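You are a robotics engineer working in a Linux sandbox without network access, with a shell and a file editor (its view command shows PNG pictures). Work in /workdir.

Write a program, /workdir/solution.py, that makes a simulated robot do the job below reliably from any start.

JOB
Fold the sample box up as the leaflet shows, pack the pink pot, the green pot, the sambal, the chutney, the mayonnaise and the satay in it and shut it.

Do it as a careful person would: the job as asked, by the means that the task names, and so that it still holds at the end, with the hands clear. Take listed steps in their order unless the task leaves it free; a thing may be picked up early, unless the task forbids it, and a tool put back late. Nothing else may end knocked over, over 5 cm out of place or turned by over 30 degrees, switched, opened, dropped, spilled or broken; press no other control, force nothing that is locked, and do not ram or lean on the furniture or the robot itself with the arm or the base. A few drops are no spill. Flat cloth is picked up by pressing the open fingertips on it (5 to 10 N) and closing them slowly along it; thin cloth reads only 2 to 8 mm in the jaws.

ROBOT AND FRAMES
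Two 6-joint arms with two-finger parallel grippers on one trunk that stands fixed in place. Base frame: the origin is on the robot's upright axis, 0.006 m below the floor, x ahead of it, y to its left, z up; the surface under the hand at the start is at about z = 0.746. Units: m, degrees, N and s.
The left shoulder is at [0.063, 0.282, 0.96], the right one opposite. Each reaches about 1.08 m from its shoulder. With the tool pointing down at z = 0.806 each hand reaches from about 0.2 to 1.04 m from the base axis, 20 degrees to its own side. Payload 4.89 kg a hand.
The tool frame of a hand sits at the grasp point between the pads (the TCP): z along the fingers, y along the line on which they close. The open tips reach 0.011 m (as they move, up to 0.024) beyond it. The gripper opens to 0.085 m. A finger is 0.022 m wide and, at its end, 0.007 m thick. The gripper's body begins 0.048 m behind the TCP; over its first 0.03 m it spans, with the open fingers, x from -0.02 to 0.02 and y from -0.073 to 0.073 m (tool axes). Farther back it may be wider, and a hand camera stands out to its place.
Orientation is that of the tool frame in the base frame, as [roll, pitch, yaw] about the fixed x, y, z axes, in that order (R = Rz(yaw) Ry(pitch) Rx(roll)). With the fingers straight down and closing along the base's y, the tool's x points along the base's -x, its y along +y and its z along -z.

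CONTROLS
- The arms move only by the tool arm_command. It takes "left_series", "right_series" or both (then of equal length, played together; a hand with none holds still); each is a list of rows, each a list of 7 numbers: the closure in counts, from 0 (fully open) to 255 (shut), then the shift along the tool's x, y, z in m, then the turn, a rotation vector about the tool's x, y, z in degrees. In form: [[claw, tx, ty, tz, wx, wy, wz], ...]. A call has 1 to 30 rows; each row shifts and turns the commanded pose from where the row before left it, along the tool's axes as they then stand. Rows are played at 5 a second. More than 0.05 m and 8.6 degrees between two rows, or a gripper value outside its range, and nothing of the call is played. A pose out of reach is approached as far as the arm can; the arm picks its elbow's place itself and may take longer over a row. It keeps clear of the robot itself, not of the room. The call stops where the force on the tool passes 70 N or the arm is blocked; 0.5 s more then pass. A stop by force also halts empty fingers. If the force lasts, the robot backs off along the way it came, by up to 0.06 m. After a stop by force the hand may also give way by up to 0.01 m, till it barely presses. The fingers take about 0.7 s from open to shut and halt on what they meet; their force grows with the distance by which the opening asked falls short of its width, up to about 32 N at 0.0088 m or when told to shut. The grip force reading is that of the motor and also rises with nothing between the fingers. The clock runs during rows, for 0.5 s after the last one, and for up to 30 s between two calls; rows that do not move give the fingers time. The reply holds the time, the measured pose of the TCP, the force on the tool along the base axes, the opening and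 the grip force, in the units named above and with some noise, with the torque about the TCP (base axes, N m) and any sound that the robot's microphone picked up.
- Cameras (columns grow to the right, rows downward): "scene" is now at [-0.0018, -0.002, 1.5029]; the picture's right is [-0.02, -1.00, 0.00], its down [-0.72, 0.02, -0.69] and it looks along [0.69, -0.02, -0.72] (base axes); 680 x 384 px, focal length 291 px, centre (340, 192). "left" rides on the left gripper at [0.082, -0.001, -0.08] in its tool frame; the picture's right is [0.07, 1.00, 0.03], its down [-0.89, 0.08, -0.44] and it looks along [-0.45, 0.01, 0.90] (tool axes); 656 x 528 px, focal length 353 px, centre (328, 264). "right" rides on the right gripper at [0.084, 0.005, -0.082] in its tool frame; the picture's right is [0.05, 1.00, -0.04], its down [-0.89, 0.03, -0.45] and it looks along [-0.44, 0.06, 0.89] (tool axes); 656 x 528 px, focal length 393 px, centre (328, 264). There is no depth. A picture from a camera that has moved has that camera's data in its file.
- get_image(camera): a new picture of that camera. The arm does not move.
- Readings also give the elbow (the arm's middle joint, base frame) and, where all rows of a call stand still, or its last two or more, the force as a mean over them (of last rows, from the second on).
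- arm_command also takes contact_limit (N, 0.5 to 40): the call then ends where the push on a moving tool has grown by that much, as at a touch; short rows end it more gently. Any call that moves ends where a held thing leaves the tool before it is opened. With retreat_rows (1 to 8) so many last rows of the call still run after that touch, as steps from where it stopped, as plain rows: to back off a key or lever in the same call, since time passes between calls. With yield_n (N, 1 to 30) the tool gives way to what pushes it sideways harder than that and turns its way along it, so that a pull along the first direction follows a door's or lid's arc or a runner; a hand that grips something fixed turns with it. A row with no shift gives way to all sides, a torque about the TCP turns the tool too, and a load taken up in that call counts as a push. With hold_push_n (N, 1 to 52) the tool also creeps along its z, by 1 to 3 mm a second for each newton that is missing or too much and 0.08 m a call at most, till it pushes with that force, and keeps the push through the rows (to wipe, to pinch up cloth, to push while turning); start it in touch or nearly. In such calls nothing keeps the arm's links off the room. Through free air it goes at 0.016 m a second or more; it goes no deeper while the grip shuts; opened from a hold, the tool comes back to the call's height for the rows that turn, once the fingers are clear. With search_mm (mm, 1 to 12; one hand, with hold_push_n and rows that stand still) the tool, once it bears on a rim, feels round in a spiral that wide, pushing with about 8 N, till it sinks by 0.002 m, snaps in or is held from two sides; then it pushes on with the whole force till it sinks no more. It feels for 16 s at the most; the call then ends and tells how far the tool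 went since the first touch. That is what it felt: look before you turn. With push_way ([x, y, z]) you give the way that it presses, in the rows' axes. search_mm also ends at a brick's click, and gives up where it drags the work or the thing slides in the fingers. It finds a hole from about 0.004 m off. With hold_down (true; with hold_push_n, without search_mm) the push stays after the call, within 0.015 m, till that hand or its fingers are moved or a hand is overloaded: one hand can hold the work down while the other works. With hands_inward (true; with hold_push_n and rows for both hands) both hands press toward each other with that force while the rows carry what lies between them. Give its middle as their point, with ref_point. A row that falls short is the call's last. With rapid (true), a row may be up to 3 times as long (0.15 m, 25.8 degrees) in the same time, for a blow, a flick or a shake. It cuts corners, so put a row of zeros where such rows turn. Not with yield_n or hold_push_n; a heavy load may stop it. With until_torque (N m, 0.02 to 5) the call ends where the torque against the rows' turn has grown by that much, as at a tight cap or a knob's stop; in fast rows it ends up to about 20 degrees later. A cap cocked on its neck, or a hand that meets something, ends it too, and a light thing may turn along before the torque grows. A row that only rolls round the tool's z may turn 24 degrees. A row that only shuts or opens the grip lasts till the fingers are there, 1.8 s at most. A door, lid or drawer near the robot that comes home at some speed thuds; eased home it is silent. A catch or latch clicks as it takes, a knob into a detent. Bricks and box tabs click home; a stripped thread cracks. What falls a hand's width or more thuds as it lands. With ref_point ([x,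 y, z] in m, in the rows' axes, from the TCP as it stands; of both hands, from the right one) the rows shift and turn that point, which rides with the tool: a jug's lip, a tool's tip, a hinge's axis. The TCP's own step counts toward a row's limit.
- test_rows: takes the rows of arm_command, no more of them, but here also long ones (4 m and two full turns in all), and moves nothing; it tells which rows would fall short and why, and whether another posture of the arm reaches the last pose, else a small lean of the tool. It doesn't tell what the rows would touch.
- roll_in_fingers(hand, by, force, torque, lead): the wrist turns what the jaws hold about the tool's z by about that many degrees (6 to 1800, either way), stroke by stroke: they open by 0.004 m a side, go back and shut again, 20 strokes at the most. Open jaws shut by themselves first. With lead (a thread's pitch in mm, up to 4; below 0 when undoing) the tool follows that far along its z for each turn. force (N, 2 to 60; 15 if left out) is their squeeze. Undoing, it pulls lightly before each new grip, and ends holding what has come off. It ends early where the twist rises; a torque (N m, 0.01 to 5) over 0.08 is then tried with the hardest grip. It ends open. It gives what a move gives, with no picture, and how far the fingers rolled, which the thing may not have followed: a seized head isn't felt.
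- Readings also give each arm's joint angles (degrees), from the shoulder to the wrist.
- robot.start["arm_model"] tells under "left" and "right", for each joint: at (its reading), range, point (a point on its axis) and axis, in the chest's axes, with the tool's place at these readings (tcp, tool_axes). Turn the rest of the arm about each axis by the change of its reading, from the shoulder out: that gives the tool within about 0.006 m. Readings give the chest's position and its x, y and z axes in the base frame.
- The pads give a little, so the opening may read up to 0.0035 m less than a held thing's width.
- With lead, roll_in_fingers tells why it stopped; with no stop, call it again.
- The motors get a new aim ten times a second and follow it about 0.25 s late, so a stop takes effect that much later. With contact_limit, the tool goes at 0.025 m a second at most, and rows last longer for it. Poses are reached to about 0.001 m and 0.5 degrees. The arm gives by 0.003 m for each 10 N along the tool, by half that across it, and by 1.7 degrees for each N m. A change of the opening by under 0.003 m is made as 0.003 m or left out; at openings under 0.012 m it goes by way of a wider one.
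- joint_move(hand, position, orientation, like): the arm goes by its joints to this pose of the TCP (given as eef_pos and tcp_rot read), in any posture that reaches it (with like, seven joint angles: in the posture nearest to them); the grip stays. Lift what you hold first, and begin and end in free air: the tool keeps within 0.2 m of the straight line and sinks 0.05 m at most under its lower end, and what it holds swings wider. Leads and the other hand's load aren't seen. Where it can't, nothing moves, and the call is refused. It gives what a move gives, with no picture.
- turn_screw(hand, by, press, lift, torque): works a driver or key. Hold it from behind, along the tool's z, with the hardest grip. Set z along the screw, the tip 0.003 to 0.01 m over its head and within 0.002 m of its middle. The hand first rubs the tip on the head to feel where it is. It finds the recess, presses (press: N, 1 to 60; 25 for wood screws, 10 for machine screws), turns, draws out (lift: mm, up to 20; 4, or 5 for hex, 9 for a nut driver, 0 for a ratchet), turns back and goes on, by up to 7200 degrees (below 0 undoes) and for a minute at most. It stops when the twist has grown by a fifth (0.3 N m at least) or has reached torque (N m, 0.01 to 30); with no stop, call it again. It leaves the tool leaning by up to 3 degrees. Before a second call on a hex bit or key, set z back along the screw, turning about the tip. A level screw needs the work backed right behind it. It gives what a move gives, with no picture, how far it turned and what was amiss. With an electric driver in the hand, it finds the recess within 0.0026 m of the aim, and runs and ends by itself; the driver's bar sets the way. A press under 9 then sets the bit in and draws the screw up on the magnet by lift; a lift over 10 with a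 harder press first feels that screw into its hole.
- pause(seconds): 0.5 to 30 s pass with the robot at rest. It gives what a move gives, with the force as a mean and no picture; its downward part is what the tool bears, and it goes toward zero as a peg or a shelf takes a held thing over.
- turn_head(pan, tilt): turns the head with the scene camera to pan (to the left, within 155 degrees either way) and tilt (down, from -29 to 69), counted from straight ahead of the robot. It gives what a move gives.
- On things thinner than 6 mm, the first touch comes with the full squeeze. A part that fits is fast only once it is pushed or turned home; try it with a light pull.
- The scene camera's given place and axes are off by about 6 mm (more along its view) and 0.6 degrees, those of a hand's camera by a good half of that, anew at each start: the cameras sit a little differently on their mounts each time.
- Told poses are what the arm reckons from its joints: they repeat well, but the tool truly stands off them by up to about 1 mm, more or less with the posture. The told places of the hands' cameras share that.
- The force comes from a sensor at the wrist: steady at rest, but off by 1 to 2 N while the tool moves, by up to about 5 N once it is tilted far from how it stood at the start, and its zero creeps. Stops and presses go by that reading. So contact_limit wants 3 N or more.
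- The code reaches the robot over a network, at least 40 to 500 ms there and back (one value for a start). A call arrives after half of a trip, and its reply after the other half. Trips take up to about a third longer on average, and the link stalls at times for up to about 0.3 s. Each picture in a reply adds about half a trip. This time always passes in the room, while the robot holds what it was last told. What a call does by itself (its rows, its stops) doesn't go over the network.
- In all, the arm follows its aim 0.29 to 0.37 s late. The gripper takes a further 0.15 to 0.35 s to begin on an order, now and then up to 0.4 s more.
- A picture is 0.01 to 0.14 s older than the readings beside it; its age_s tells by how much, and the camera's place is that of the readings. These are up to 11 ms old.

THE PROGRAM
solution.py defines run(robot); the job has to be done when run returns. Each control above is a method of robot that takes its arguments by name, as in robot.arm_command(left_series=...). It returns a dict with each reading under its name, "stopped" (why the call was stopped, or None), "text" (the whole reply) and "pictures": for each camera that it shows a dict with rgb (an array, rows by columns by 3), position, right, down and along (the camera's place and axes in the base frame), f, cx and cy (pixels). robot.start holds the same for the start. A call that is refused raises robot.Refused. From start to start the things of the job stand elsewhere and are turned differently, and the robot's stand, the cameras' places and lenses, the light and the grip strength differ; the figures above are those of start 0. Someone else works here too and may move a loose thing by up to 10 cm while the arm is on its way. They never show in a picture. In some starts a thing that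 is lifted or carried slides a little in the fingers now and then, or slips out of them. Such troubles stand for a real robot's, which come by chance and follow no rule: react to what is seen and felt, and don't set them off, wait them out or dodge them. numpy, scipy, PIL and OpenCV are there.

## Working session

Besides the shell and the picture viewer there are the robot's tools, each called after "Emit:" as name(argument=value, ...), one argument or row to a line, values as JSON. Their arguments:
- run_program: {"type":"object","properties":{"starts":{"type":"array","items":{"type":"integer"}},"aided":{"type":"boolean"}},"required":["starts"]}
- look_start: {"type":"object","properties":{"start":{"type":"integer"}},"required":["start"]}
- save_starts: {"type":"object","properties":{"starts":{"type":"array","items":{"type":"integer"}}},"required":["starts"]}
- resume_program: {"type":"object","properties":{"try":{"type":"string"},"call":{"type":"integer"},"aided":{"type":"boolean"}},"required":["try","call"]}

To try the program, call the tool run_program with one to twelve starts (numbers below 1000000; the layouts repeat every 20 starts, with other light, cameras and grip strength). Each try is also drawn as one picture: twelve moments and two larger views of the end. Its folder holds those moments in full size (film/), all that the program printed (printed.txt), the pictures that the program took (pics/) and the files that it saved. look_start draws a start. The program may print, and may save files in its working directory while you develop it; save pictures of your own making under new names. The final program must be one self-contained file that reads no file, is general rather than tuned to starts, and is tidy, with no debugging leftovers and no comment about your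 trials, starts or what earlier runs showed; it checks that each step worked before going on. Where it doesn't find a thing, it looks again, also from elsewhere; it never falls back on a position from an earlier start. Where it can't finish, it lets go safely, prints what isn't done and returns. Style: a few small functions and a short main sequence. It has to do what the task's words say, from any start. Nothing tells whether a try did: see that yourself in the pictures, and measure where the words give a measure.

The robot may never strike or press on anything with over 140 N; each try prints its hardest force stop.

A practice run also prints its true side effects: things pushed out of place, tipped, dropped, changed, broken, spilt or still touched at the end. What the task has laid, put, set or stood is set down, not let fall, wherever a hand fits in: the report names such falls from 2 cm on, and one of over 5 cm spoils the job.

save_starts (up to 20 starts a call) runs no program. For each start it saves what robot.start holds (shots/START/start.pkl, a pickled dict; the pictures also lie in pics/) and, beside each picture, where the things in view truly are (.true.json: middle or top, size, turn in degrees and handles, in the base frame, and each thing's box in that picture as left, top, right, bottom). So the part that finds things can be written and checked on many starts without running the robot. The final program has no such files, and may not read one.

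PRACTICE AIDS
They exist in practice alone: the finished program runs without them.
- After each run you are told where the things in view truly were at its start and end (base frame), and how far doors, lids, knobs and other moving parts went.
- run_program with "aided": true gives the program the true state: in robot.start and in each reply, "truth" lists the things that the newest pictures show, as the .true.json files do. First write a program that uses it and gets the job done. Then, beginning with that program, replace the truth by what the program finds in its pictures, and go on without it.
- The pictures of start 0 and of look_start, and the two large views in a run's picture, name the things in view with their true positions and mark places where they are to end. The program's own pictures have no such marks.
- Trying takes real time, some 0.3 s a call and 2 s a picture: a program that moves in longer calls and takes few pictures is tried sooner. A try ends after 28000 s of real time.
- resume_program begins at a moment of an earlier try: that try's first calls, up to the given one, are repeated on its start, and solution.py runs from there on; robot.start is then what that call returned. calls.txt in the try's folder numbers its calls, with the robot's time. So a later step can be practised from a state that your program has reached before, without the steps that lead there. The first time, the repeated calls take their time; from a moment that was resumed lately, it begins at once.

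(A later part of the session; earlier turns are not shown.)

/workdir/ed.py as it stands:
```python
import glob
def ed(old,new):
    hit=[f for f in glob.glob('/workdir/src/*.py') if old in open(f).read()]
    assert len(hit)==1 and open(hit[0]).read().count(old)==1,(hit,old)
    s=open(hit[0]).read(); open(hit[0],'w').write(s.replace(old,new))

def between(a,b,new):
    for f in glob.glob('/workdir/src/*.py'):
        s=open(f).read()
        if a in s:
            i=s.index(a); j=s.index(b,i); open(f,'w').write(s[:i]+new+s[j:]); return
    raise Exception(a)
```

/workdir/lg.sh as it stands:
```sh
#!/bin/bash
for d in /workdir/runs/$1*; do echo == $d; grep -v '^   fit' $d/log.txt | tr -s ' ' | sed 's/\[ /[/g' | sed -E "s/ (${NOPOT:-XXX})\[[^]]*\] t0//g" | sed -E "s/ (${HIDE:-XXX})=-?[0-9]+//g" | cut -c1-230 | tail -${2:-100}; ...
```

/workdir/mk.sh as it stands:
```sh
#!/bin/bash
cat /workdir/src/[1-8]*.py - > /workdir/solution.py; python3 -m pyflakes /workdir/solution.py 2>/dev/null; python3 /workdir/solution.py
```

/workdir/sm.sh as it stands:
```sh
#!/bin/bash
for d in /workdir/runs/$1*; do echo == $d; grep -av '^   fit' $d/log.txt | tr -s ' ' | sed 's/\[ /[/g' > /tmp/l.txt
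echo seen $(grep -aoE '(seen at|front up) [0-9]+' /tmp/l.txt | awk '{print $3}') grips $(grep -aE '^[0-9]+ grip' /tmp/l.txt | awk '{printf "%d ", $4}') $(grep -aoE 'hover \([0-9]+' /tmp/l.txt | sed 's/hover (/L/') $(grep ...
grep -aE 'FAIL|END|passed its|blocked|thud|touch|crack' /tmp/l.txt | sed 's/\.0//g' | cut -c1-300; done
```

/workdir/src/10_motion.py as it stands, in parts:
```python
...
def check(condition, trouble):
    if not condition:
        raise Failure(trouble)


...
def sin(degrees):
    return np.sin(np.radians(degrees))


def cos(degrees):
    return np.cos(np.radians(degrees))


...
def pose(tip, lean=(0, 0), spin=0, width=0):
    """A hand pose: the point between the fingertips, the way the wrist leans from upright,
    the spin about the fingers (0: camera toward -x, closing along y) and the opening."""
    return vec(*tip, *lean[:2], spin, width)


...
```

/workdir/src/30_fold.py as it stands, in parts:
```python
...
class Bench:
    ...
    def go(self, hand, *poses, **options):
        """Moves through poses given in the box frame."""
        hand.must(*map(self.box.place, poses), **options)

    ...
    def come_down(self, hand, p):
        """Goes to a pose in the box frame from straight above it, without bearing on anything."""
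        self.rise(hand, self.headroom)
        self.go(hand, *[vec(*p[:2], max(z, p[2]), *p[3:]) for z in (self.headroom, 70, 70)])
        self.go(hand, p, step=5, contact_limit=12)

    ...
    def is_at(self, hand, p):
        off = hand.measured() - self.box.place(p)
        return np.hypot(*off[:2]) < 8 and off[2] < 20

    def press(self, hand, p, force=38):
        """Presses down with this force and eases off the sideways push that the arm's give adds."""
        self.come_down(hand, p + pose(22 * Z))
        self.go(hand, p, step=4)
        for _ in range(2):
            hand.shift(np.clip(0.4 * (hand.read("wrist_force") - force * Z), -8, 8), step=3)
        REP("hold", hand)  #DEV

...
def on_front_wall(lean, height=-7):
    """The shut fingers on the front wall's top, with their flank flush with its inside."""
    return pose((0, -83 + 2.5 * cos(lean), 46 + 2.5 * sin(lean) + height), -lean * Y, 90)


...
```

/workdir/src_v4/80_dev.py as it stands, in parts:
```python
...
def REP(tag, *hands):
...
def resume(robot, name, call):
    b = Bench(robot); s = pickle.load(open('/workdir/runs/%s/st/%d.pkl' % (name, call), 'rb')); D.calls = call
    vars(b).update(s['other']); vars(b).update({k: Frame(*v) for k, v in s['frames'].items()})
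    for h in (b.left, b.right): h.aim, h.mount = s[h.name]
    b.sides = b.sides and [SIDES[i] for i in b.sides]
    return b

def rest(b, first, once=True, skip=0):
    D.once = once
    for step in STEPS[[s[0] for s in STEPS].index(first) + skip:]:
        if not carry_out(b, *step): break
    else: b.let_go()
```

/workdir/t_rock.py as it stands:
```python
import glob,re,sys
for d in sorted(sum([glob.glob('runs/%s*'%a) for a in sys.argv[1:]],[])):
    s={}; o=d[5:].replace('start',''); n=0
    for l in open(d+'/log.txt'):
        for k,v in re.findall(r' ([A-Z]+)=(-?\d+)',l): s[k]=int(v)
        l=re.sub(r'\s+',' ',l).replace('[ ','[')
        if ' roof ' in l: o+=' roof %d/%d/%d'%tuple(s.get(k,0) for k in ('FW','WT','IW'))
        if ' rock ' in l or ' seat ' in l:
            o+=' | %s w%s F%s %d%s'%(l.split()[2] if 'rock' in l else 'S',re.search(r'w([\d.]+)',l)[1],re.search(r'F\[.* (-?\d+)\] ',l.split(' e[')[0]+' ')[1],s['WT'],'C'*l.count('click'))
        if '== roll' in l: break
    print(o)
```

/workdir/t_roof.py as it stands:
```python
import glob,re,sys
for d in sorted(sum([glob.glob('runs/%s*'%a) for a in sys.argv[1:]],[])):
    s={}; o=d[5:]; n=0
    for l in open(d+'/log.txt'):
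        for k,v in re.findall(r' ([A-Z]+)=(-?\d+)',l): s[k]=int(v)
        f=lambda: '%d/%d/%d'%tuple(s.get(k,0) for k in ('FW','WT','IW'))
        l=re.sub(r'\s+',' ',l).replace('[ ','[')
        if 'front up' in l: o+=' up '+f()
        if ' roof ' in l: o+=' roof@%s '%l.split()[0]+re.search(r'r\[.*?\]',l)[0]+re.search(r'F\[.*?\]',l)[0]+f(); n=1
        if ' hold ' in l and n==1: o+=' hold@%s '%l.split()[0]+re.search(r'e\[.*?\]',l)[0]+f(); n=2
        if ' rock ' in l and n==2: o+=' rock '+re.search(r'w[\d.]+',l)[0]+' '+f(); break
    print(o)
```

Emit:
run_program(
  starts=[102,113,121,122,129,130,131,135],
  aided=true,
)

```text
start 102: the program ran to its end; ended at 1300 s after 507 calls; force stops 0; side effects: none; picture: runs/076_start102/film.png
truly, at the start (base frame, m): sample box middle [0.681, 0.31, 0.739], turned 27.0 degrees; pink pot middle [0.518, 0.046, 0.753], turned -111.0 degrees; sample box inside top [0.68, 0.312, 0.74], turned 27.0 degrees; green pot middle [0.801, -0.045, 0.753], turned -139.0 degrees; sambal middle [0.676, -0.072, 0.753], turned -158.0 degrees; chutney middle [0.905, -0.015, 0.753], turned 4.0 degrees; mayonnaise middle [0.561, -0.082, 0.753], turned -81.0 degrees; satay middle [0.704, 0.046, 0.753], turned 36.0 degrees; top rail middle [0.701, -0.198, 0.743], turned 0.0 degrees; top rail middle [0.7, -0.147, 0.743], turned 1.0 degrees; sample box left side middle [0.571, 0.254, 0.739], turned to 0.0 degrees (shut 90.0, open 0.0); sample box back wall middle [0.633, 0.402, 0.739], turned to -0.0 degrees (shut 90.0, open 0.0); rack frame middle [0.67, -0.39, 0.765], turned -93.0 degrees; peg cap middle [0.835, -0.256, 0.745], turned 82.0 degrees; sample box left back ear middle [0.524, 0.345, 0.739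], turned to 0.0 degrees (shut 90.0, open 0.0); sample box front wall middle [0.728, 0.218, 0.739], turned to -0.0 degrees (shut 90.0, open 0.0)
truly, at the end (base frame, m): sample box inside top [0.574, 0.212, 0.74], turned 4.0 degrees; sample box back wall middle [0.569, 0.293, 0.76], turned to 87.2 degrees (shut 90.0, open 0.0); sample box left lid wing middle [0.479, 0.208, 0.762], turned to 94.6 degrees (shut 90.0, open 0.0); sample box left side middle [0.473, 0.203, 0.76], turned to 89.6 degrees (shut 90.0, open 0.0); sample box lid middle [0.574, 0.217, 0.778], turned to 95.2 degrees (shut 90.0, open 0.0); rack frame middle [0.67, -0.39, 0.765], turned -93.0 degrees; sample box wall top middle [0.58, 0.132, 0.782], turned to 93.1 degrees (shut 90.0, open 0.0); sample box right side middle [0.676, 0.218, 0.76], turned to 89.6 degrees (shut 90.0, open 0.0); sample box lid flap middle [0.58, 0.14, 0.758], turned to 84.3 degrees (shut 90.0, open 0.0); sample box inner wall middle [0.58, 0.136, 0.76], turned to 86.0 degrees (shut 90.0, open 0.0)
truly, parts that move: sample box left side turns from 90 (shut) to 0 (open) degrees: 0 at the start, 0 to 139.6 on the way, 89.6 at the end; sample box back wall turns from 90 (shut) to 0 (open) degrees: -0 at the start, -0 to 91.3 on the way, 87.2 at the end; sample box left back ear turns from 90 (shut) to 0 (open) degrees: 0 at the start, -11 to 154.5 on the way, 89.3 at the end; sample box front wall turns from 90 (shut) to 0 (open) degrees: -0 at the start, -0 to 92.1 on the way, 89.3 at the end; sample box left lid wing turns from 90 (shut) to 0 (open) degrees: 0 at the start, 0 to 159.4 on the way, 94.6 at the end; sample box lid turns from 90 (shut) to 0 (open) degrees: 0 at the start, -0.1 to 95.3 on the way,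 95.2 at the end; sample box lid flap turns from 90 (shut) to 0 (open) degrees: 0 at the start, 0 to 108 on the way, 84.3 at the end; sample box right lid wing turns from 90 (shut) to 0 (open) degrees: 0 at the start, 0 to 160.6 on the way, 95.3 at the end

start 113: the program ran to its end; ended at 1244 s after 516 calls; force stops 0; side effects: none; picture: runs/076_start113/film.png
truly, at the start (base frame, m): sample box middle [0.638, 0.249, 0.745], turned 94.0 degrees; pink pot middle [0.762, -0.037, 0.759], turned 158.0 degrees; sample box inside top [0.637, 0.249, 0.747], turned 94.0 degrees; green pot middle [0.691, 0.063, 0.759], turned -131.0 degrees; sambal middle [0.632, -0.017, 0.759], turned -57.0 degrees; chutney middle [0.558, -0.014, 0.759], turned -93.0 degrees; mayonnaise middle [0.903, -0.082, 0.759], turned 78.0 degrees; satay middle [0.883, -0.16, 0.759], turned -134.0 degrees; sample box back wall middle [0.535, 0.243, 0.745], turned to -0.0 degrees (shut 90.0, open 0.0); sample box right side middle [0.631, 0.372, 0.745], turned to 0.0 degrees (shut 90.0, open 0.0); sample box front wall middle [0.741, 0.256, 0.745], turned to -0.0 degrees (shut 90.0, open 0.0); sample box right back ear middle [0.528, 0.366, 0.745], turned to 0.0 degrees (shut 90.0, open 0.0); sample box wall top middle [0.766, 0.258, 0.745], turned to -0.0 degrees (shut 90.0, open 0.0); sample box left side middle [0.646, 0.126, 0.745], turned to 0.0 degrees (shut 90.0, open 0.0); sample box right front ear middle [0.736, 0.379, 0.745], turned to -0.0 degrees (shut 90.0, open 0.0); sample box inner wall middle [0.791, 0.259, 0.745], turned to 0.0 degrees (shut 90.0, open 0.0)
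truly, at the end (base frame, m): sample box inside top [0.575, 0.215, 0.747], turned 4.0 degrees; sample box back wall middle [0.569, 0.295, 0.767], turned to 87.2 degrees (shut 90.0, open 0.0); rack frame middle [0.605, -0.442, 0.772], turned -105.0 degrees; sample box left lid wing middle [0.479, 0.211, 0.769], turned to 92.9 degrees (shut 90.0, open 0.0); sample box left side middle [0.474, 0.206, 0.767], turned to 89.6 degrees (shut 90.0, open 0.0); sample box lid middle [0.575, 0.22, 0.785], turned to 95.2 degrees (shut 90.0, open 0.0); top rail middle [0.635, -0.244, 0.75], turned -11.0 degrees; sample box wall top middle [0.581, 0.134, 0.788], turned to 92.0 degrees (shut 90.0, open 0.0); sample box right side middle [0.677, 0.22, 0.767], turned to 89.6 degrees (shut 90.0, open 0.0); sample box lid flap middle [0.58, 0.143, 0.765], turned to 84.3 degrees (shut 90.0, open 0.0); sample box inner wall middle [0.581, 0.138, 0.767], turned to 87.0 degrees (shut 90.0, open 0.0); sample box front wall middle [0.581, 0.131, 0.767], turned to 89.3 degrees (shut 90.0, open 0.0)
truly, parts that move: sample box back wall turns from 90 (shut) to 0 (open) degrees: -0 at the start, -0.1 to 89.9 on the way, 87.2 at the end; sample box right side turns from 90 (shut) to 0 (open) degrees: 0 at the start, 0 to 138.3 on the way, 89.6 at the end; sample box front wall turns from 90 (shut) to 0 (open) degrees: -0 at the start, -0 to 92.9 on the way, 89.3 at the end; sample box right back ear turns from 90 (shut) to 0 (open) degrees: 0 at the start, -8.1 to 154.6 on the way, 89.4 at the end; sample box wall top turns from 90 (shut) to 0 (open) degrees: -0 at the start, -0 to 97.7 on the way, 92 at the end; sample box left side turns from 90 (shut) to 0 (open) degrees: 0 at the start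, 0 to 140.6 on the way, 89.6 at the end; sample box right front ear turns from 90 (shut) to 0 (open) degrees: -0 at the start, -8.1 to 137 on the way, 89.5 at the end; sample box inner wall turns from 90 (shut) to 0 (open) degrees: 0 at the start, -1.3 to 110.2 on the way, 87 at the end
roll the front wall: the right hand did not get there: stopped in row 13 (right hand): the force on the tool changed by as much as was asked; the commanded pose now lies on the row's line, as far along as the tool got

start 121: the program ran to its end; ended at 1306 s after 492 calls; force stops 0; side effects: none; picture: runs/076_start121/film.png
truly, at the start (base frame, m): sample box middle [0.548, 0.304, 0.749], turned 32.0 degrees; pink pot middle [0.768, -0.059, 0.763], turned -50.0 degrees; sample box inside top [0.547, 0.306, 0.75], turned 32.0 degrees; green pot middle [0.606, 0.078, 0.763], turned -143.0 degrees; sambal middle [0.614, -0.043, 0.763], turned -32.0 degrees; chutney middle [0.896, -0.051, 0.763], turned 132.0 degrees; mayonnaise middle [0.696, 0.078, 0.763], turned -81.0 degrees; satay middle [0.46, 0.068, 0.763], turned -149.0 degrees; top rail middle [0.653, -0.208, 0.753], turned -4.0 degrees; top rail middle [0.699, -0.139, 0.753], turned -2.0 degrees; rack frame middle [0.663, -0.398, 0.775], turned -91.0 degrees; sample box back wall middle [0.494, 0.392, 0.749], turned to -0.0 degrees (shut 90.0, open 0.0); sample box left side middle [0.443, 0.24, 0.749], turned to 0.0 degrees (shut 90.0, open 0.0); sample box front wall middle [0.602, 0.216, 0.749], turned to -0.0 degrees (shut 90.0, open 0.0); peg cap middle [0.815, -0.311, 0.755], turned 89.0 degrees; sample box left back ear middle [0.389, 0.327, 0.749], turned to 0.0 degrees (shut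 90.0, open 0.0)
truly, at the end (base frame, m): sample box inside top [0.577, 0.237, 0.75], turned 4.0 degrees; sample box back wall middle [0.57, 0.317, 0.77], turned to 88.1 degrees (shut 90.0, open 0.0); sample box left lid wing middle [0.481, 0.232, 0.772], turned to 95.1 degrees (shut 90.0, open 0.0); sample box left side middle [0.475, 0.227, 0.77], turned to 89.5 degrees (shut 90.0, open 0.0); sample box lid middle [0.576, 0.241, 0.788], turned to 94.3 degrees (shut 90.0, open 0.0); rack frame middle [0.663, -0.398, 0.775], turned -91.0 degrees; sample box wall top middle [0.583, 0.157, 0.791], turned to 92.3 degrees (shut 90.0, open 0.0); sample box lid flap middle [0.582, 0.165, 0.768], turned to 85.4 degrees (shut 90.0, open 0.0); sample box inner wall middle [0.583, 0.161, 0.77], turned to 86.7 degrees (shut 90.0, open 0.0); sample box right side middle [0.678, 0.243, 0.77], turned to 89.5 degrees (shut 90.0, open 0.0); sample box front wall middle [0.583, 0.153, 0.77], turned to 89.3 degrees (shut 90.0, open 0.0); top rail middle [0.653, -0.208, 0.753], turned -4.0 degrees
truly, parts that move: sample box back wall turns from 90 (shut) to 0 (open) degrees: -0 at the start, -0.1 to 91 on the way, 88.1 at the end; sample box left side turns from 90 (shut) to 0 (open) degrees: 0 at the start, 0 to 139.8 on the way, 89.5 at the end; sample box front wall turns from 90 (shut) to 0 (open) degrees: -0 at the start, -0 to 92.6 on the way, 89.3 at the end; sample box left back ear turns from 90 (shut) to 0 (open) degrees: 0 at the start, -11.4 to 152.3 on the way, 89.4 at the end; sample box lid turns from 90 (shut) to 0 (open) degrees: 0 at the start, -0.1 to 94.3 on the way, 94.3 at the end; sample box left lid wing turns from 90 (shut) to 0 (open) degrees: 0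 at the start, 0 to 159.7 on the way, 95.1 at the end; sample box lid flap turns from 90 (shut) to 0 (open) degrees: 0 at the start, 0 to 109.2 on the way, 85.4 at the end; sample box right lid wing turns from 90 (shut) to 0 (open) degrees: 0 at the start, 0 to 155.8 on the way, 92.7 at the end

start 122: the program ran to its end; ended at 1347 s after 510 calls; force stops 0; side effects: none; picture: runs/076_start122/film.png
truly, at the start (base frame, m): sample box middle [0.681, 0.31, 0.739], turned 27.0 degrees; pink pot middle [0.518, 0.046, 0.753], turned -111.0 degrees; sample box inside top [0.68, 0.312, 0.74], turned 27.0 degrees; green pot middle [0.801, -0.045, 0.753], turned -139.0 degrees; sambal middle [0.676, -0.072, 0.753], turned -158.0 degrees; chutney middle [0.905, -0.015, 0.753], turned 4.0 degrees; mayonnaise middle [0.561, -0.082, 0.753], turned -81.0 degrees; satay middle [0.704, 0.046, 0.753], turned 36.0 degrees; sample box back wall middle [0.633, 0.402, 0.739], turned to -0.0 degrees (shut 90.0, open 0.0); sample box right back ear middle [0.743, 0.458, 0.739], turned to 0.0 degrees (shut 90.0, open 0.0); sample box lid middle [0.589, 0.489, 0.739], turned to 0.0 degrees (shut 90.0, open 0.0); sample box right side middle [0.79, 0.366, 0.739], turned to 0.0 degrees (shut 90.0, open 0.0); sample box right lid wing middle [0.688, 0.543, 0.739], turned to 0.0 degrees (shut 90.0, open 0.0); sample box left back ear middle [0.524, 0.345, 0.739], turned to 0.0 degrees (shut 90.0, open 0.0); sample box left side middle [0.571, 0.254, 0.739], turned to 0.0 degrees (shut 90.0, open 0.0); top rail middle [0.7, -0.147, 0.743], turned 1.0 degrees
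truly, at the end (base frame, m): sample box inside top [0.577, 0.217, 0.74], turned 5.0 degrees; sample box back wall middle [0.57, 0.297, 0.76], turned to 88.1 degrees (shut 90.0, open 0.0); sample box left lid wing middle [0.481, 0.211, 0.762], turned to 93.6 degrees (shut 90.0, open 0.0); sample box left side middle [0.476, 0.206, 0.76], turned to 89.6 degrees (shut 90.0, open 0.0); sample box lid middle [0.577, 0.222, 0.778], turned to 94.4 degrees (shut 90.0, open 0.0); rack frame middle [0.67, -0.39, 0.765], turned -93.0 degrees; sample box wall top middle [0.585, 0.137, 0.782], turned to 92.2 degrees (shut 90.0, open 0.0); sample box right side middle [0.678, 0.225, 0.76], turned to 89.5 degrees (shut 90.0, open 0.0); sample box lid flap middle [0.584, 0.145, 0.758], turned to 85.3 degrees (shut 90.0, open 0.0); sample box inner wall middle [0.584, 0.141, 0.76], turned to 86.9 degrees (shut 90.0, open 0.0)
truly, parts that move: sample box back wall turns from 90 (shut) to 0 (open) degrees: -0 at the start, -0.1 to 90.8 on the way, 88.1 at the end; sample box right back ear turns from 90 (shut) to 0 (open) degrees: 0 at the start, -10.3 to 153.6 on the way, 89.4 at the end; sample box lid turns from 90 (shut) to 0 (open) degrees: 0 at the start, 0 to 94.4 on the way, 94.4 at the end; sample box right side turns from 90 (shut) to 0 (open) degrees: 0 at the start, 0 to 139.3 on the way, 89.5 at the end; sample box right lid wing turns from 90 (shut) to 0 (open) degrees: 0 at the start, 0 to 155.8 on the way, 92.6 at the end; sample box left back ear turns from 90 (shut) to 0 (open) degrees: 0 at the start, -12.5 to 154.7 on the way, 90.1 at the end; sample box left side turns from 90 (shut) to 0 (open) degrees: 0 at the start, 0 to 140.3 on the way, 89.6 at the end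; sample box left lid wing turns from 90 (shut) to 0 (open) degrees: 0 at the start, 0 to 157.2 on the way, 93.6 at the end

start 129: the program ran to its end; ended at 1140 s after 492 calls; force stops 0; side effects: none; picture: runs/076_start129/film.png
truly, at the start (base frame, m): sample box middle [0.585, 0.188, 0.737], turned 94.0 degrees; pink pot middle [0.775, -0.099, 0.751], turned 98.0 degrees; sample box inside top [0.583, 0.188, 0.738], turned 94.0 degrees; green pot middle [0.936, -0.169, 0.751], turned -15.0 degrees; sambal middle [0.555, -0.123, 0.751], turned 173.0 degrees; chutney middle [0.56, -0.026, 0.751], turned -95.0 degrees; mayonnaise middle [0.816, -0.003, 0.751], turned -1.0 degrees; satay middle [0.648, -0.011, 0.751], turned -173.0 degrees; sample box right side middle [0.576, 0.311, 0.737], turned to 0.0 degrees (shut 90.0, open 0.0); top rail middle [0.682, -0.197, 0.741], turned -7.0 degrees; sample box right front ear middle [0.682, 0.318, 0.737], turned to -0.0 degrees (shut 90.0, open 0.0); top rail middle [0.683, -0.257, 0.741], turned -11.0 degrees; sample box front wall middle [0.688, 0.195, 0.737], turned to -0.0 degrees (shut 90.0, open 0.0); sample box right back ear middle [0.474, 0.304, 0.737], turned to 0.0 degrees (shut 90.0, open 0.0); sample box wall top middle [0.713, 0.197, 0.737], turned to -0.0 degrees (shut 90.0, open 0.0); sample box inner wall middle [0.737, 0.198, 0.737], turned to 0.0 degrees (shut 90.0, open 0.0)
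truly, at the end (base frame, m): sample box inside top [0.575, 0.138, 0.738], turned 4.0 degrees; rack frame middle [0.62, -0.46, 0.763], turned -104.0 degrees; sample box back wall middle [0.569, 0.219, 0.759], turned to 87.2 degrees (shut 90.0, open 0.0); sample box left lid wing middle [0.479, 0.134, 0.76], turned to 91.8 degrees (shut 90.0, open 0.0); sample box lid middle [0.575, 0.144, 0.777], turned to 95.2 degrees (shut 90.0, open 0.0); sample box left side middle [0.474, 0.129, 0.759], turned to 89.6 degrees (shut 90.0, open 0.0); top rail middle [0.683, -0.257, 0.741], turned -11.0 degrees
truly, parts that move: sample box right side turns from 90 (shut) to 0 (open) degrees: 0 at the start, 0 to 137.7 on the way, 89.2 at the end; sample box right front ear turns from 90 (shut) to 0 (open) degrees: -0 at the start, -7 to 139.9 on the way, 89.5 at the end; sample box front wall turns from 90 (shut) to 0 (open) degrees: -0 at the start, -0 to 92.8 on the way, 89.3 at the end; sample box right back ear turns from 90 (shut) to 0 (open) degrees: 0 at the start, -6.9 to 153.9 on the way, 89.3 at the end; sample box wall top turns from 90 (shut) to 0 (open) degrees: -0 at the start, -0 to 97.9 on the way, 93 at the end; sample box inner wall turns from 90 (shut) to 0 (open) degrees: 0 at the start, -1.2 to 109.5 on the way, 86 at the end; sample box right lid wing turns from 90 (shut) to 0 (open) degrees: 0 at the start, 0 to 156.3 on the way, 92.5 at the end; sample box left back ear turns from 90 (shut) to 0 (open) degrees: 0 at the start, -7.2 to 155.3 on the way, 89.3 at the end

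start 130: the program ran to its end; ended at 1142 s after 494 calls; force stops 0; side effects: none; picture: runs/076_start130/film.png
truly, at the start (base frame, m): sample box middle [0.626, 0.285, 0.742], turned 0.0 degrees; pink pot middle [0.64, 0.012, 0.756], turned 134.0 degrees; sample box inside top [0.626, 0.286, 0.743], turned 0.0 degrees; green pot middle [0.804, -0.11, 0.756], turned 94.0 degrees; sambal middle [0.718, 0.014, 0.756], turned 57.0 degrees; chutney middle [0.837, -0.043, 0.756], turned 19.0 degrees; mayonnaise middle [0.536, 0.079, 0.756], turned 83.0 degrees; satay middle [0.642, -0.055, 0.756], turned 85.0 degrees; sample box back wall middle [0.626, 0.388, 0.742], turned to -0.0 degrees (shut 90.0, open 0.0); sample box left back ear middle [0.503, 0.388, 0.742], turned to 0.0 degrees (shut 90.0, open 0.0); sample box left side middle [0.503, 0.285, 0.742], turned to 0.0 degrees (shut 90.0, open 0.0); sample box lid middle [0.626, 0.486, 0.742], turned to 0.0 degrees (shut 90.0, open 0.0); sample box left lid wing middle [0.513, 0.489, 0.742], turned to 0.0 degrees (shut 90.0, open 0.0); top rail middle [0.603, -0.143, 0.747], turned -8.0 degrees; sample box right back ear middle [0.749, 0.387, 0.742], turned to 0.0 degrees (shut 90.0, open 0.0); sample box front wall middle [0.626, 0.181, 0.742], turned to -0.0 degrees (shut 90.0, open 0.0)
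truly, at the end (base frame, m): sample box inside top [0.576, 0.23, 0.743], turned 4.0 degrees; sample box back wall middle [0.571, 0.31, 0.764], turned to 88.9 degrees (shut 90.0, open 0.0); sample box left lid wing middle [0.48, 0.225, 0.765], turned to 91.3 degrees (shut 90.0, open 0.0); sample box left side middle [0.475, 0.221, 0.764], turned to 89.4 degrees (shut 90.0, open 0.0); rack frame middle [0.629, -0.421, 0.768], turned -86.0 degrees; sample box lid middle [0.576, 0.234, 0.782], turned to 93.6 degrees (shut 90.0, open 0.0); sample box wall top middle [0.582, 0.15, 0.785], turned to 91.8 degrees (shut 90.0, open 0.0); sample box lid flap middle [0.581, 0.157, 0.761], turned to 86.3 degrees (shut 90.0, open 0.0); sample box inner wall middle [0.582, 0.153, 0.764], turned to 87.3 degrees (shut 90.0, open 0.0); sample box right side middle [0.678, 0.235, 0.764], turned to 89.4 degrees (shut 90.0, open 0.0); sample box front wall middle [0.582, 0.146, 0.764], turned to 89.3 degrees (shut 90.0, open 0.0)
truly, parts that move: sample box back wall turns from 90 (shut) to 0 (open) degrees: -0 at the start, -0.1 to 90.8 on the way, 88.9 at the end; sample box left back ear turns from 90 (shut) to 0 (open) degrees: 0 at the start, -13.2 to 153 on the way, 89.5 at the end; sample box left side turns from 90 (shut) to 0 (open) degrees: 0 at the start, 0 to 140.7 on the way, 89.4 at the end; sample box lid turns from 90 (shut) to 0 (open) degrees: 0 at the start, -0.1 to 93.6 on the way, 93.6 at the end; sample box left lid wing turns from 90 (shut) to 0 (open) degrees: 0 at the start, 0 to 153.8 on the way, 91.3 at the end; sample box right back ear turns from 90 (shut) to 0 (open) degrees: 0 at the start, -5.7 to 154.7 on the way, 89.5 at the end; sample box front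 wall turns from 90 (shut) to 0 (open) degrees: -0 at the start, -0 to 92.6 on the way, 89.3 at the end; sample box right side turns from 90 (shut) to 0 (open) degrees: 0 at the start, 0 to 137.1 on the way, 89.4 at the end

start 131: the program ran to its end; ended at 1300 s after 514 calls; force stops 0; side effects: none; picture: runs/076_start131/film.png
truly, at the start (base frame, m): sample box middle [0.695, 0.145, 0.735], turned -3.0 degrees; pink pot middle [0.724, -0.188, 0.747], turned -114.0 degrees; sample box inside top [0.695, 0.146, 0.736], turned -3.0 degrees; green pot middle [0.954, -0.121, 0.747], turned -28.0 degrees; sambal middle [0.8, -0.067, 0.747], turned 168.0 degrees; chutney middle [0.818, -0.175, 0.747], turned -112.0 degrees; mayonnaise middle [0.592, -0.049, 0.747], turned 59.0 degrees; satay middle [0.619, -0.187, 0.747], turned -36.0 degrees; sample box lid middle [0.705, 0.346, 0.735], turned to 0.0 degrees (shut 90.0, open 0.0); sample box back wall middle [0.7, 0.248, 0.735], turned to -0.0 degrees (shut 90.0, open 0.0); sample box left lid wing middle [0.591, 0.354, 0.735], turned to 0.0 degrees (shut 90.0, open 0.0); sample box left back ear middle [0.577, 0.253, 0.735], turned to 0.0 degrees (shut 90.0, open 0.0); top rail middle [0.808, -0.227, 0.739], turned 6.0 degrees; top rail middle [0.818, -0.287, 0.739], turned 11.0 degrees; sample box lid flap middle [0.709, 0.439, 0.735], turned to 0.0 degrees (shut 90.0, open 0.0); sample box left side middle [0.572, 0.151, 0.735], turned to 0.0 degrees (shut 90.0, open 0.0)
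truly, at the end (base frame, m): sample box inside top [0.576, 0.11, 0.736], turned 4.0 degrees; sample box back wall middle [0.57, 0.191, 0.756], turned to 87.8 degrees (shut 90.0, open 0.0); sample box left lid wing middle [0.479, 0.106, 0.758], turned to 91.9 degrees (shut 90.0, open 0.0)
truly, parts that move: sample box lid turns from 90 (shut) to 0 (open) degrees: 0 at the start, -0.1 to 94.7 on the way, 94.7 at the end; sample box back wall turns from 90 (shut) to 0 (open) degrees: -0 at the start, -0 to 90.6 on the way, 87.8 at the end; sample box left lid wing turns from 90 (shut) to 0 (open) degrees: 0 at the start, 0 to 154.7 on the way, 91.9 at the end; sample box left back ear turns from 90 (shut) to 0 (open) degrees: 0 at the start, -9.8 to 152.4 on the way, 89.4 at the end; sample box lid flap turns from 90 (shut) to 0 (open) degrees: 0 at the start, 0 to 105.7 on the way, 85 at the end; sample box left side turns from 90 (shut) to 0 (open) degrees: 0 at the start, 0 to 139.1 on the way, 89.6 at the end; sample box inner wall turns from 90 (shut) to 0 (open) degrees: 0 at the start, 0 to 111 on the way, 86.4 at the end; sample box wall top turns from 90 (shut) to 0 (open) degrees: -0 at the start, -0 to 97.9 on the way, 92.6 at the end

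start 135: the program ran to its end; ended at 1417 s after 547 calls; force stops 0; side effects: none; picture: runs/076_start135/film.png
truly, at the start (base frame, m): sample box middle [0.7, 0.205, 0.746], turned -5.0 degrees; pink pot middle [0.623, -0.031, 0.759], turned 102.0 degrees; sample box inside top [0.701, 0.207, 0.748], turned -5.0 degrees; green pot middle [0.466, -0.077, 0.759], turned 58.0 degrees; sambal middle [0.959, -0.145, 0.759], turned -157.0 degrees; chutney middle [0.704, -0.071, 0.759], turned -63.0 degrees; mayonnaise middle [0.771, -0.116, 0.759], turned 37.0 degrees; satay middle [0.575, -0.116, 0.759], turned -3.0 degrees; top rail middle [0.72, -0.259, 0.751], turned -1.0 degrees; top rail middle [0.72, -0.208, 0.751], turned 0.0 degrees; peg cap middle [0.83, -0.314, 0.753], turned 106.0 degrees; rack frame middle [0.668, -0.458, 0.773], turned -102.0 degrees; sample box left side middle [0.578, 0.217, 0.746], turned to 0.0 degrees (shut 90.0, open 0.0); peg cap middle [0.823, -0.43, 0.753], turned 90.0 degrees; sample box left back ear middle [0.588, 0.319, 0.746], turned to 0.0 degrees (shut 90.0, open 0.0); sample box back wall middle [0.71, 0.308, 0.746], turned to -0.0 degrees (shut 90.0, open 0.0)
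truly, at the end (base frame, m): sample box middle [0.575, 0.154, 0.746], turned 5.0 degrees; pink pot middle [0.519, 0.118, 0.762], turned 122.0 degrees; sample box inside top [0.575, 0.156, 0.748], turned 5.0 degrees; green pot middle [0.578, 0.123, 0.762], turned 61.0 degrees; sambal middle [0.634, 0.193, 0.762], turned -153.0 degrees; chutney middle [0.515, 0.185, 0.762], turned -13.0 degrees; mayonnaise middle [0.639, 0.128, 0.762], turned 41.0 degrees; satay middle [0.575, 0.188, 0.762], turned 1.0 degrees; sample box lid flap middle [0.569, 0.237, 0.937], turned to 63.9 degrees (shut 90.0, open 0.0); sample box left lid wing middle [0.472, 0.235, 0.856], turned to 92.2 degrees (shut 90.0, open 0.0); sample box lid middle [0.567, 0.259, 0.855], turned to 46.1 degrees (shut 90.0, open 0.0); sample box right lid wing middle [0.665, 0.25, 0.856], turned to 90.8 degrees (shut 90.0, open 0.0); sample box left back ear middle [0.492, 0.227, 0.768], turned to 88.3 degrees (shut 90.0, open 0.0); sample box back wall middle [0.568, 0.25, 0.762], turned to 48.0 degrees (shut 90.0, open 0.0); rack frame middle [0.668, -0.458, 0.773], turned -102.0 degrees; sample box left side middle [0.474, 0.146, 0.768], turned to 89.5 degrees (shut 90.0, open 0.0)
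truly, parts that move: sample box left side turns from 90 (shut) to 0 (open) degrees: 0 at the start, 0 to 138.3 on the way, 89.5 at the end; sample box left back ear turns from 90 (shut) to 0 (open) degrees: 0 at the start, -8.2 to 151.7 on the way, 88.3 at the end; sample box back wall turns from 90 (shut) to 0 (open) degrees: -0 at the start, -0.1 to 91.4 on the way, 48 at the end; sample box left lid wing turns from 90 (shut) to 0 (open) degrees: 0 at the start, 0 to 157.5 on the way, 92.2 at the end; sample box lid turns from 90 (shut) to 0 (open) degrees: 0 at the start, -0.1 to 81.8 on the way, 46.1 at the end; sample box front wall turns from 90 (shut) to 0 (open) degrees: -0 at the start, -0 to 92.7 on the way, 89.3 at the end; sample box wall top turns from 90 (shut) to 0 (open) degrees: -0 at the start, -0 to 97.9 on the way, 93.2 at the end; sample box right side turns from 90 (shut) to 0 (open) degrees: 0 at the start, 0 to 137.4 on the way, 89.5 at the end
shut the lid: the left hand did not get there: stopped in row 4 (left hand): the force on the tool changed by as much as was asked; the commanded pose now lies on the row's line, as far along as the tool got
shut the lid: the left hand did not get there: stopped in row 4 (left hand): the force on the tool changed by as much as was asked; the commanded pose now lies on the row's line, as far along as the tool got
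shut the lid: the left hand did not get there: stopped in row 4 (left hand): the force on the tool changed by as much as was asked; the commanded pose now lies on the row's line, as far along as the tool got
shut the lid: the left hand did not get there: stopped in row 4 (left hand): the force on the tool changed by as much as was asked; the commanded pose now lies on the row's line, as far along as the tool got
Not done: shut the lid
```

```bash
cd /workdir && ./sm.sh 076; python3 t_rock.py 076 | cut -c1-330; python3 t_roof.py 076
```

```text
== /workdir/runs/076_start102
seen 84 84 90 90 72 72 50 39 65 96 98 0 89 grips 3 2 3 3 4 2 L0 L0 L0 L14 L0 L0 pin gre sam chu may sat
END BW=87 FW=91 IW=86 LBE=89 LFE=90 LLW=95 LS=89 L=95 LF=84 RBE=89 RFE=90 RLW=96 RS=89 WT=93 [-58, -33, 19] [3, -33, 19] [-59, 31, 19] [61, 31, 19] [63, -34, 19] [1, 33, 19]
== /workdir/runs/076_start113
seen 82 84 90 92 78 76 53 39 64 96 95 8 89 grips 3 3 2 2 2 3 L0 L0 L0 L0 L7 L0 pin gre sam chu may sat
147 FAIL roll_the_front_wall: the right hand did not get there: stopped in row 13 (right hand): the force on the tool changed by as much as was asked; the commanded pose now lies o l[3 51 7] w0 F[6 1 39] r[0 -180 8] w0 F[0 -1 0] e[1 0 0] FW=27 IW=1 WT=11
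END BW=88 FW=90 IW=87 LBE=89 LFE=90 LLW=94 LS=88 L=95 LF=85 RBE=90 RFE=90 RLW=93 RS=89 WT=92 [-62, -29, 18] [-2, -30, 18] [-62, 36, 18] [59, -29, 18] [61, 38, 18] [0, 36, 18]
== /workdir/runs/076_start121
seen 83 83 88 102 78 76 48 39 66 97 94 0 89 grips 3 2 3 2 2 3 L0 L0 L0 L7 L0 L0 pin gre sam chu may sat
END BW=88 FW=89 IW=87 LBE=89 LFE=90 LLW=95 LS=89 L=94 LF=86 RBE=90 RFE=90 RLW=93 RS=89 WT=92 [-57, -31, 19] [1, -33, 19] [-60, 33, 19] [61, 33, 19] [64, -32, 19] [3, 32, 19]
== /workdir/runs/076_start122
seen 83 83 92 90 80 78 49 39 61 95 94 10 89 grips 1 1 1 1 1 2 L0 L0 L0 L14 L0 L0 pin gre sam chu may sat
END BW=89 FW=90 IW=88 LBE=89 LFE=90 LLW=94 LS=90 L=94 LF=85 RBE=89 RFE=90 RLW=93 RS=90 WT=92 [-62, -33, 19] [-1, -33, 19] [-60, 34, 19] [59, 33, 19] [59, -32, 19] [-1, 32, 19]
== /workdir/runs/076_start129
seen 81 82 92 90 78 78 52 39 63 94 94 0 90 grips 2 2 2 1 3 2 L0 L7 L0 L0 L0 L0 pin gre sam chu may sat
END BW=87 FW=89 IW=86 LBE=90 LFE=90 LLW=92 LS=88 L=95 LF=84 RBE=88 RFE=90 RLW=93 RS=89 WT=93 [-59, -32, 19] [60, 32, 19] [1, -33, 19] [-60, 32, 19] [61, -33, 19] [1, 32, 19]
== /workdir/runs/076_start130
seen 83 81 90 90 78 76 52 39 65 93 94 6 90 grips 2 2 2 2 2 1 L0 L0 L0 L0 L0 L0 pin gre sam chu may sat
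END BW=89 FW=89 IW=87 LBE=90 LFE=90 LLW=91 LS=88 L=93 LF=87 RBE=89 RFE=90 RLW=93 RS=89 WT=92 [-61, -32, 19] [0, -32, 19] [-59, 33, 19] [58, -34, 19] [2, 33, 19] [59, 33, 19]
== /workdir/runs/076_start131
seen 82 82 90 90 72 70 51 35 63 93 91 0 89 grips 2 2 2 2 2 1 L0 L14 L0 L0 L0 L0 pin gre sam chu may sat
END BW=89 FW=90 IW=86 LBE=88 LFE=90 LLW=92 LS=90 L=95 LF=85 RBE=89 RFE=90 RLW=90 RS=90 WT=93 [-55, -34, 17] [67, 32, 17] [7, -34, 17] [-57, 36, 17] [64, -31, 17] [4, 35, 17]
== /workdir/runs/076_start135
seen 82 82 88 90 78 74 54 40 65 96 94 0 grips 4 2 2 2 2 3 L0 L0 L14 L0 L0 L0 pin gre sam chu may sat
477 FAIL shut_the_lid: the left hand did not get there: stopped in row 4 (left hand): the force on the tool changed by as much as was asked; the commanded pose now lies on t l[0 -8 70] w0 F[1 -1 1] r[1 -81 45] w0 F[1 -4 12] e[0 4 0] BW=90 L=77 LF=94
499 FAIL shut_the_lid: the left hand did not get there: stopped in row 4 (left hand): the force on the tool changed by as much as was asked; the commanded pose now lies on t l[0 -9 70] w0 F[0 0 3] r[1 -81 45] w0 F[1 -3 12] e[-1 4 1] IW=86 L=82 LF=88
521 FAIL shut_the_lid: the left hand did not get there: stopped in row 4 (left hand): the force on the tool changed by as much as was asked; the commanded pose now lies on t l[0 -9 71] w0 F[1 -2 3] r[1 -80 44] w0 F[2 2 11] e[0 6 1] FW=89 L=82 LF=87 WT=93
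543 FAIL shut_the_lid: the left hand did not get there: stopped in row 4 (left hand): the force on the tool changed by as much as was asked; the commanded pose now lies on t l[0 -10 71] w0 F[2 -1 2] r[2 -80 44] w0 F[3 0 12] e[1 5 0] L=82
END BW=90 FW=89 IW=86 LBE=88 LFE=90 LLW=92 LS=88 L=82 LF=88 RBE=89 RFE=90 RLW=91 RS=90 WT=93 [-59, -26, 17] [1, -26, 17] [62, 39, 17] [-57, 42, 17] [61, -26, 17] [3, 39, 17]
076_102 roof 92/65/12 | 0 w9.1 F0 70 | 0 w9.1 F8 70 | 4 w9.7 F4 72 | 8 w10.4 F8 75 | 12 w11.6 F10 78 | S w0.0 F28 90CC
076_113 roof 93/66/10 | 0 w17.5 F-5 88 | -6 w10.8 F-11 70 | 0 w9.1 F-8 70 | 0 w9.1 F2 70 | 4 w10.1 F2 70 | 8 w10.8 F3 72 | 12 w12.5 F5 73 | S w0.0 F25 89CC
076_121 roof 93/61/12 | 0 w9.2 F-8 72 | 0 w9.2 F1 72 | 4 w10.0 F1 75 | 8 w11.2 F3 79 | 12 w12.4 F4 83CC | S w0.0 F26 89
076_122 roof 92/61/14 | 0 w17.8 F-5 90 | -6 w14.3 F-6 76 | 0 w14.0 F-4 76 | -6 w11.2 F-8 68 | 0 w10.5 F-4 70 | -6 w11.2 F-8 65 | 0 w9.1 F-5 71 | 0 w9.1 F5 71 | 4 w10.5 F6 76 | 8 w11.5 F4 81CC | 12 w13.3 F6 87 | S w0.0 F27 93
076_129 roof 92/67/9 | 0 w9.2 F-4 71 | 0 w9.2 F8 71 | 4 w10.0 F8 74 | 8 w11.5 F7 79 | 12 w13.2 F7 79CC | S w0.0 F32 91
076_130 roof 93/61/12 | 0 w9.2 F-6 75 | 0 w9.7 F2 75 | 4 w10.0 F2 77 | 8 w10.8 F6 79CC | 12 w12.4 F8 84 | S w0.0 F27 90
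076_131 roof 93/61/12 | 0 w17.8 F-6 87 | -6 w12.9 F-6 72 | 0 w12.3 F-5 72 | -6 w11.2 F-9 66 | 0 w9.1 F-8 71 | 0 w9.1 F1 71 | 4 w10.1 F2 74 | 8 w11.5 F2 80CC | 12 w13.6 F4 84 | S w0.0 F30 93
076_135 roof 92/68/9 | 0 w9.7 F0 79 | 0 w9.7 F12 79 | 4 w10.1 F12 79CC | 8 w11.2 F9 81 | 12 w12.2 F9 82 | S w0.0 F28 92
076_start102 up 2/51/14 roof@147 r[2 -54 52]F[-1 -11 10]92/65/12 hold@165 e[0 0 0]91/78/7 rock w9.1 91/70/110
076_start113 up 33/8/-1 roof@162 r[-1 -50 52]F[-1 -4 7]93/66/10 hold@180 e[0 -1 0]91/76/8 rock w17.5 88/88/75
076_start121 up 4/51/14 roof@147 r[0 -56 53]F[-3 -13 10]93/61/12 hold@165 e[0 -1 -1]89/77/7 rock w9.2 89/72/109
076_start122 up 3/54/14 roof@147 r[-1 -53 54]F[-1 -12 10]92/61/14 hold@165 e[0 0 0]91/76/7 rock w17.8 88/90/72
076_start129 up 20/15/0 roof@148 r[0 -53 53]F[0 -7 8]92/67/9 hold@166 e[0 -1 0]89/77/8 rock w9.2 89/71/110
076_start130 up 16/51/15 roof@147 r[0 -54 53]F[-2 -9 9]93/61/12 hold@165 e[-1 0 0]89/75/8 rock w9.2 89/75/105
076_start131 up 14/50/14 roof@147 r[1 -53 54]F[-1 -10 10]93/61/12 hold@165 e[0 0 0]91/76/7 rock w17.8 88/87/76
076_start135 up 32/12/-1 roof@147 r[2 -51 52]F[0 -4 7]92/68/9 hold@165 e[-1 -1 0]91/76/8 rock w9.7 91/79/102
```

```bash
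cd /workdir && export NOPOT='pin|gre|sam|chu|may|sat'; ./lg.sh 076_start113 400 | sed -n '/^13[0-9] == fold_in_a_front/,/roof/p' | cut -c1-120; ./lg.sh 076_start135 22 | cut -c1-150; for d in runs/065* runs/076*; do grep -aE ' (lid 69|lid 72|lid 80) ' $d/log.txt | head -3 | tr -s ' ' | sed -E 's/\[ /[/g; s/ (pin|gre|sam|chu|may|sat)\[[^]]*\] t0//g; s/ w0.0//g; s/^[0-9]+ lid//' | tr '\n' '|'; echo; done
```

```text
133 == fold_in_a_front_ear e[1 -1 0]
136 table -1.0 1.5 e[1 -1 0]
137 table -1.7 2.9 e[1 -1 0]
139 pushed -1.9 r[1 -145 2] w55.2 F[0 -15 3] e[1 0 0]
140 lifted r[1 -116 53] w54.0 F[1 1 -1] e[1 0 0] IW=-1 WT=8
144 front up 53 r[-9 -147 211] w60.0 F[0 0 -1] e[1 0 0] FW=33 LS=78 RS=76
144 == crease_the_front_wall e[1 0 0]
147 FAIL roll_the_front_wall: the right hand did not get there: stopped in row 13 (right hand): the force on the tool ch
156 hold l[0 50 7] w0.0 F[0 1 37] e[1 0 0]
162 roof r[-1 -50 52] w0.0 F[-1 -4 7] e[1 -1 0] FW=93 IW=10 LFE=111 RFE=112 WT=66
== /workdir/runs/076_start135
458 == count_the_pots e[-1 0 0]
466 hold r[1 -85 43] w0.0 F[0 -3 12] e[0 1 0]
471 up l[0 93 144] w0.0 F[1 -1 -1] e[-1 1 0] L=5
472 lid 69 l[0 -2 86] w0.0 F[1 -1 1] e[-1 1 0] L=64
474 lid 72 l[0 -7 74] w0.0 F[1 0 2] r[0 -81 45] w0.0 F[-2 -5 14] e[0 4 0] FW=91 L=74 LF=96
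477 FAIL shut_the_lid: the left hand did not get there: stopped in row 4 (left hand): the force on the tool changed by as much as was asked; the comma
488 hold r[1 -82 44] w0.0 F[1 -3 13] e[0 2 0]
493 up l[-1 92 143] w0.0 F[0 -1 0] e[-1 0 0] L=48 LF=64
494 lid 69 l[0 -4 84] w0.0 F[0 -1 1] e[-1 0 0] L=73
496 lid 72 l[-1 -8 73] w0.0 F[1 0 2] r[1 -80 45] w0.0 F[1 -3 13] e[-1 3 0] L=80 LF=91
499 FAIL shut_the_lid: the left hand did not get there: stopped in row 4 (left hand): the force on the tool changed by as much as was asked; the comma
510 hold r[1 -83 44] w0.0 F[1 -3 13] e[-1 1 0]
515 up l[-1 93 143] w0.0 F[1 -1 0] e[0 1 0] L=49 LF=64
516 lid 69 l[-1 -3 85] w0.0 F[1 -1 0] e[0 1 0] LLW=92 L=72
518 lid 72 l[0 -8 73] w0.0 F[1 0 2] r[1 -79 45] w0.0 F[-1 -4 13] e[-1 5 1] L=80 LF=90
521 FAIL shut_the_lid: the left hand did not get there: stopped in row 4 (left hand): the force on the tool changed by as much as was asked; the comma
532 hold r[1 -83 43] w0.0 F[0 -4 14] e[0 1 0]
537 up l[0 92 143] w0.0 F[0 -1 0] e[-1 0 0] L=49 LF=64
538 lid 69 l[0 -4 85] w0.0 F[1 -1 0] e[-1 0 0] L=73 RLW=91
540 lid 72 l[0 -8 73] w0.0 F[1 0 2] r[1 -80 45] w0.0 F[-2 -4 12] e[0 5 0] L=80 LF=88
543 FAIL shut_the_lid: the left hand did not get there: stopped in row 4 (left hand): the force on the tool changed by as much as was asked; the comma
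END BW=90 FW=89 IW=86 LBE=88 LFE=90 LLW=92 LS=88 L=82 LF=88 RBE=89 RFE=90 RLW=91 RS=90 WT=93 [-59.0, -26.0, 17.0] [1.0, -26.0, 17.0] [62.0, 39.0, 17.0
 69 l[0 -3 85] F[-1 0 2] e[1 1 0] L=65| 72 l[1 -7 76] F[-2 3 8] r[0 -80 45] F[-3 -4 17] e[1 1 0] L=72 LF=100| 80 l[0 -11 62] F[-2 4 8] r[0 -81 45] F[-3 -2 16] e[1 1 0] BW=91 L=82 LF=99|

 69 l[-1 -3 85] F[1 0 2] e[-1 0 0] L=65| 72 l[-1 -7 74] F[1 3 4] r[0 -81 45] F[-5 -7 14] e[-1 0 0] BW=91 FW=91 L=73 LF=101| 80 l[0 -10 61] F[0 3 7] r[0 -82 45] F[-5 -7 11] e[-1 0 0] L=83|
 69 l[0 -3 84] F[1 3 -1] e[1 1 0] L=65| 72 l[0 -7 74] F[1 5 2] r[1 -80 46] F[-2 -4 14] e[1 1 0] BW=91 L=73 LF=101| 80 l[0 -10 61] F[0 6 4] r[1 -81 45] F[-1 -5 13] e[1 1 0] L=82|
 69 l[0 -2 85] F[-1 2 1] e[-1 0 -1] L=65| 72 l[0 -6 75] F[-2 3 6] r[0 -81 45] F[-3 -4 13] e[-1 1 0] BW=91 L=72 LF=100| 80 l[0 -10 61] F[-1 4 7] r[0 -82 45] F[-4 -3 10] e[-1 1 0] L=82|
 69 l[-1 -3 86] F[0 3 -1] e[1 2 0] L=65| 72 l[0 -7 75] F[-2 3 2] r[1 -81 45] F[0 -4 10] e[2 1 0] BW=91 L=73 LF=99| 80 l[0 -11 61] F[-3 5 4] r[1 -81 44] F[1 -3 7] e[2 1 0] L=82|
 69 l[-1 -3 86] F[0 1 2] e[0 0 0] L=65| 72 l[-1 -7 75] F[0 3 7] r[0 -80 45] F[0 -3 12] e[0 0 0] BW=91 L=72 LF=102| 80 l[-1 -10 62] F[-1 4 10] r[0 -80 45] F[-1 -2 10] e[1 0 0] L=82 LF=105|
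 69 l[0 -3 84] F[1 2 1] e[-1 2 0] L=66| 72 l[-1 -8 74] F[1 2 3] r[-1 -81 45] F[-4 -7 14] e[-1 2 0] L=74 LF=99| 80 l[0 -11 61] F[0 3 6] r[-1 -81 44] F[-4 -5 12] e[-1 2 0] BW=90 L=83|
 69 l[-1 -3 85] F[0 1 0] e[0 1 0] L=65| 72 l[-1 -7 76] F[-4 2 6] r[1 -80 46] F[1 -3 12] e[1 1 0] BW=91 L=72 LF=101| 80 l[-1 -10 62] F[-3 5 8] r[1 -80 45] F[-1 -2 12] e[1 1 0] L=82|
 69 l[0 -3 85] F[0 2 1] e[1 -1 0] L=64| 72 l[0 -8 73] F[1 3 2] r[1 -81 44] F[-1 -4 10] e[1 -1 0] BW=90 L=74 LF=103| 80 l[-1 -12 60] F[1 3 4] r[2 -82 44] F[-1 -4 9] e[1 -1 0] BW=86 L=87 LF=96|
 69 l[0 -3 85] F[-1 -2 0] e[0 0 -1] L=65| 72 l[0 -7 76] F[-3 1 7] r[0 -80 45] F[-2 -6 12] e[0 0 0] BW=91 FW=91 L=72 LF=101| 80 l[0 -10 61] F[-2 1 6] r[0 -81 45] F[-2 -6 9] e[0 0 0] L=82|
 69 l[0 -2 86] F[0 -2 3] e[0 1 -1] BW=91 L=64| 72 l[0 -5 77] F[-2 3 8] r[0 -81 46] F[-3 -6 12] e[0 1 0] L=71 LF=100| 80 l[0 -9 62] F[-1 2 8] r[0 -82 45] F[-3 -6 12] e[0 1 0] L=82|
 69 l[1 -2 85] F[-1 0 5] e[-1 0 0] BW=91 L=65| 72 l[1 -6 74] F[-2 2 6] r[1 -81 46] F[-1 -4 12] e[-1 0 0] FW=91 L=73 LF=100| 80 l[1 -9 61] F[-2 2 8] r[1 -82 45] F[-1 -5 10] e[-1 0 0] FW=89 L=83 LF=98|
 69 l[1 -3 85] F[-2 0 3] e[0 1 0] L=65| 72 l[1 -7 75] F[-3 2 6] r[0 -80 45] F[-3 -4 11] e[0 1 0] BW=91 L=73 LF=103| 80 l[1 -10 62] F[-3 4 8] r[0 -80 44] F[-3 -4 9] e[0 1 0] L=82|
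 69 l[0 -3 85] F[1 0 1] e[2 0 0] BW=91 L=65| 72 l[0 -7 75] F[1 4 4] r[1 -81 45] F[-3 -8 13] e[2 1 0] L=73 LF=100| 80 l[0 -11 62] F[0 3 7] r[1 -81 45] F[-2 -6 12] e[2 1 0] L=82|
 69 l[0 -2 86] F[1 -1 1] e[-1 1 0] L=64| 72 l[0 -7 74] F[1 0 2] r[0 -81 45] F[-2 -5 14] e[0 4 0] FW=91 L=74 LF=96| 69 l[0 -4 84] F[0 -1 1] e[-1 0 0] L=73|
```

```bash
cd /workdir && python3 - <<'E'
from ed import ed, between
ed("pose((0, -178, 6))", "pose((0, -192, 30))")
ed("    up = (-139, 6),", "    up = (-192, 6), (-139, 6),")
ed("-83 + 2.5 * cos(lean), 46 + 2.5 * sin(lean)", "-83 + 4 * cos(lean), 46 + 4 * sin(lean)")
ed("with their flank flush with its inside", "with their flank just past its inside")
ed("    bench.press(right, on_front_wall(30), 15)\n", "    bench.come_down(right, on_front_wall(25, 15))\n    bench.go(right, on_front_wall(25, -5), step=4)\n")
ed('''    check(bench.is_at(right, on_front_wall(30)), "the box moved under the hand")''', '''    REP("hold", right)  #DEV
    check(bench.is_at(right, on_front_wall(25)), "the box moved under the hand")''')
ed("def press(self, hand, p, force=38):", "def press(self, hand, p):")
ed("Presses down with this force and eases", "Presses down with 38 N and eases")
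ed("- force * Z), -8, 8)", "- 38 * Z), -8, 8)")
E
./mk.sh <<'E'
def run(robot): b=resume(robot,"076_start135",458); rest(b,shut_the_lid)
E
```

```text
(no output)
```

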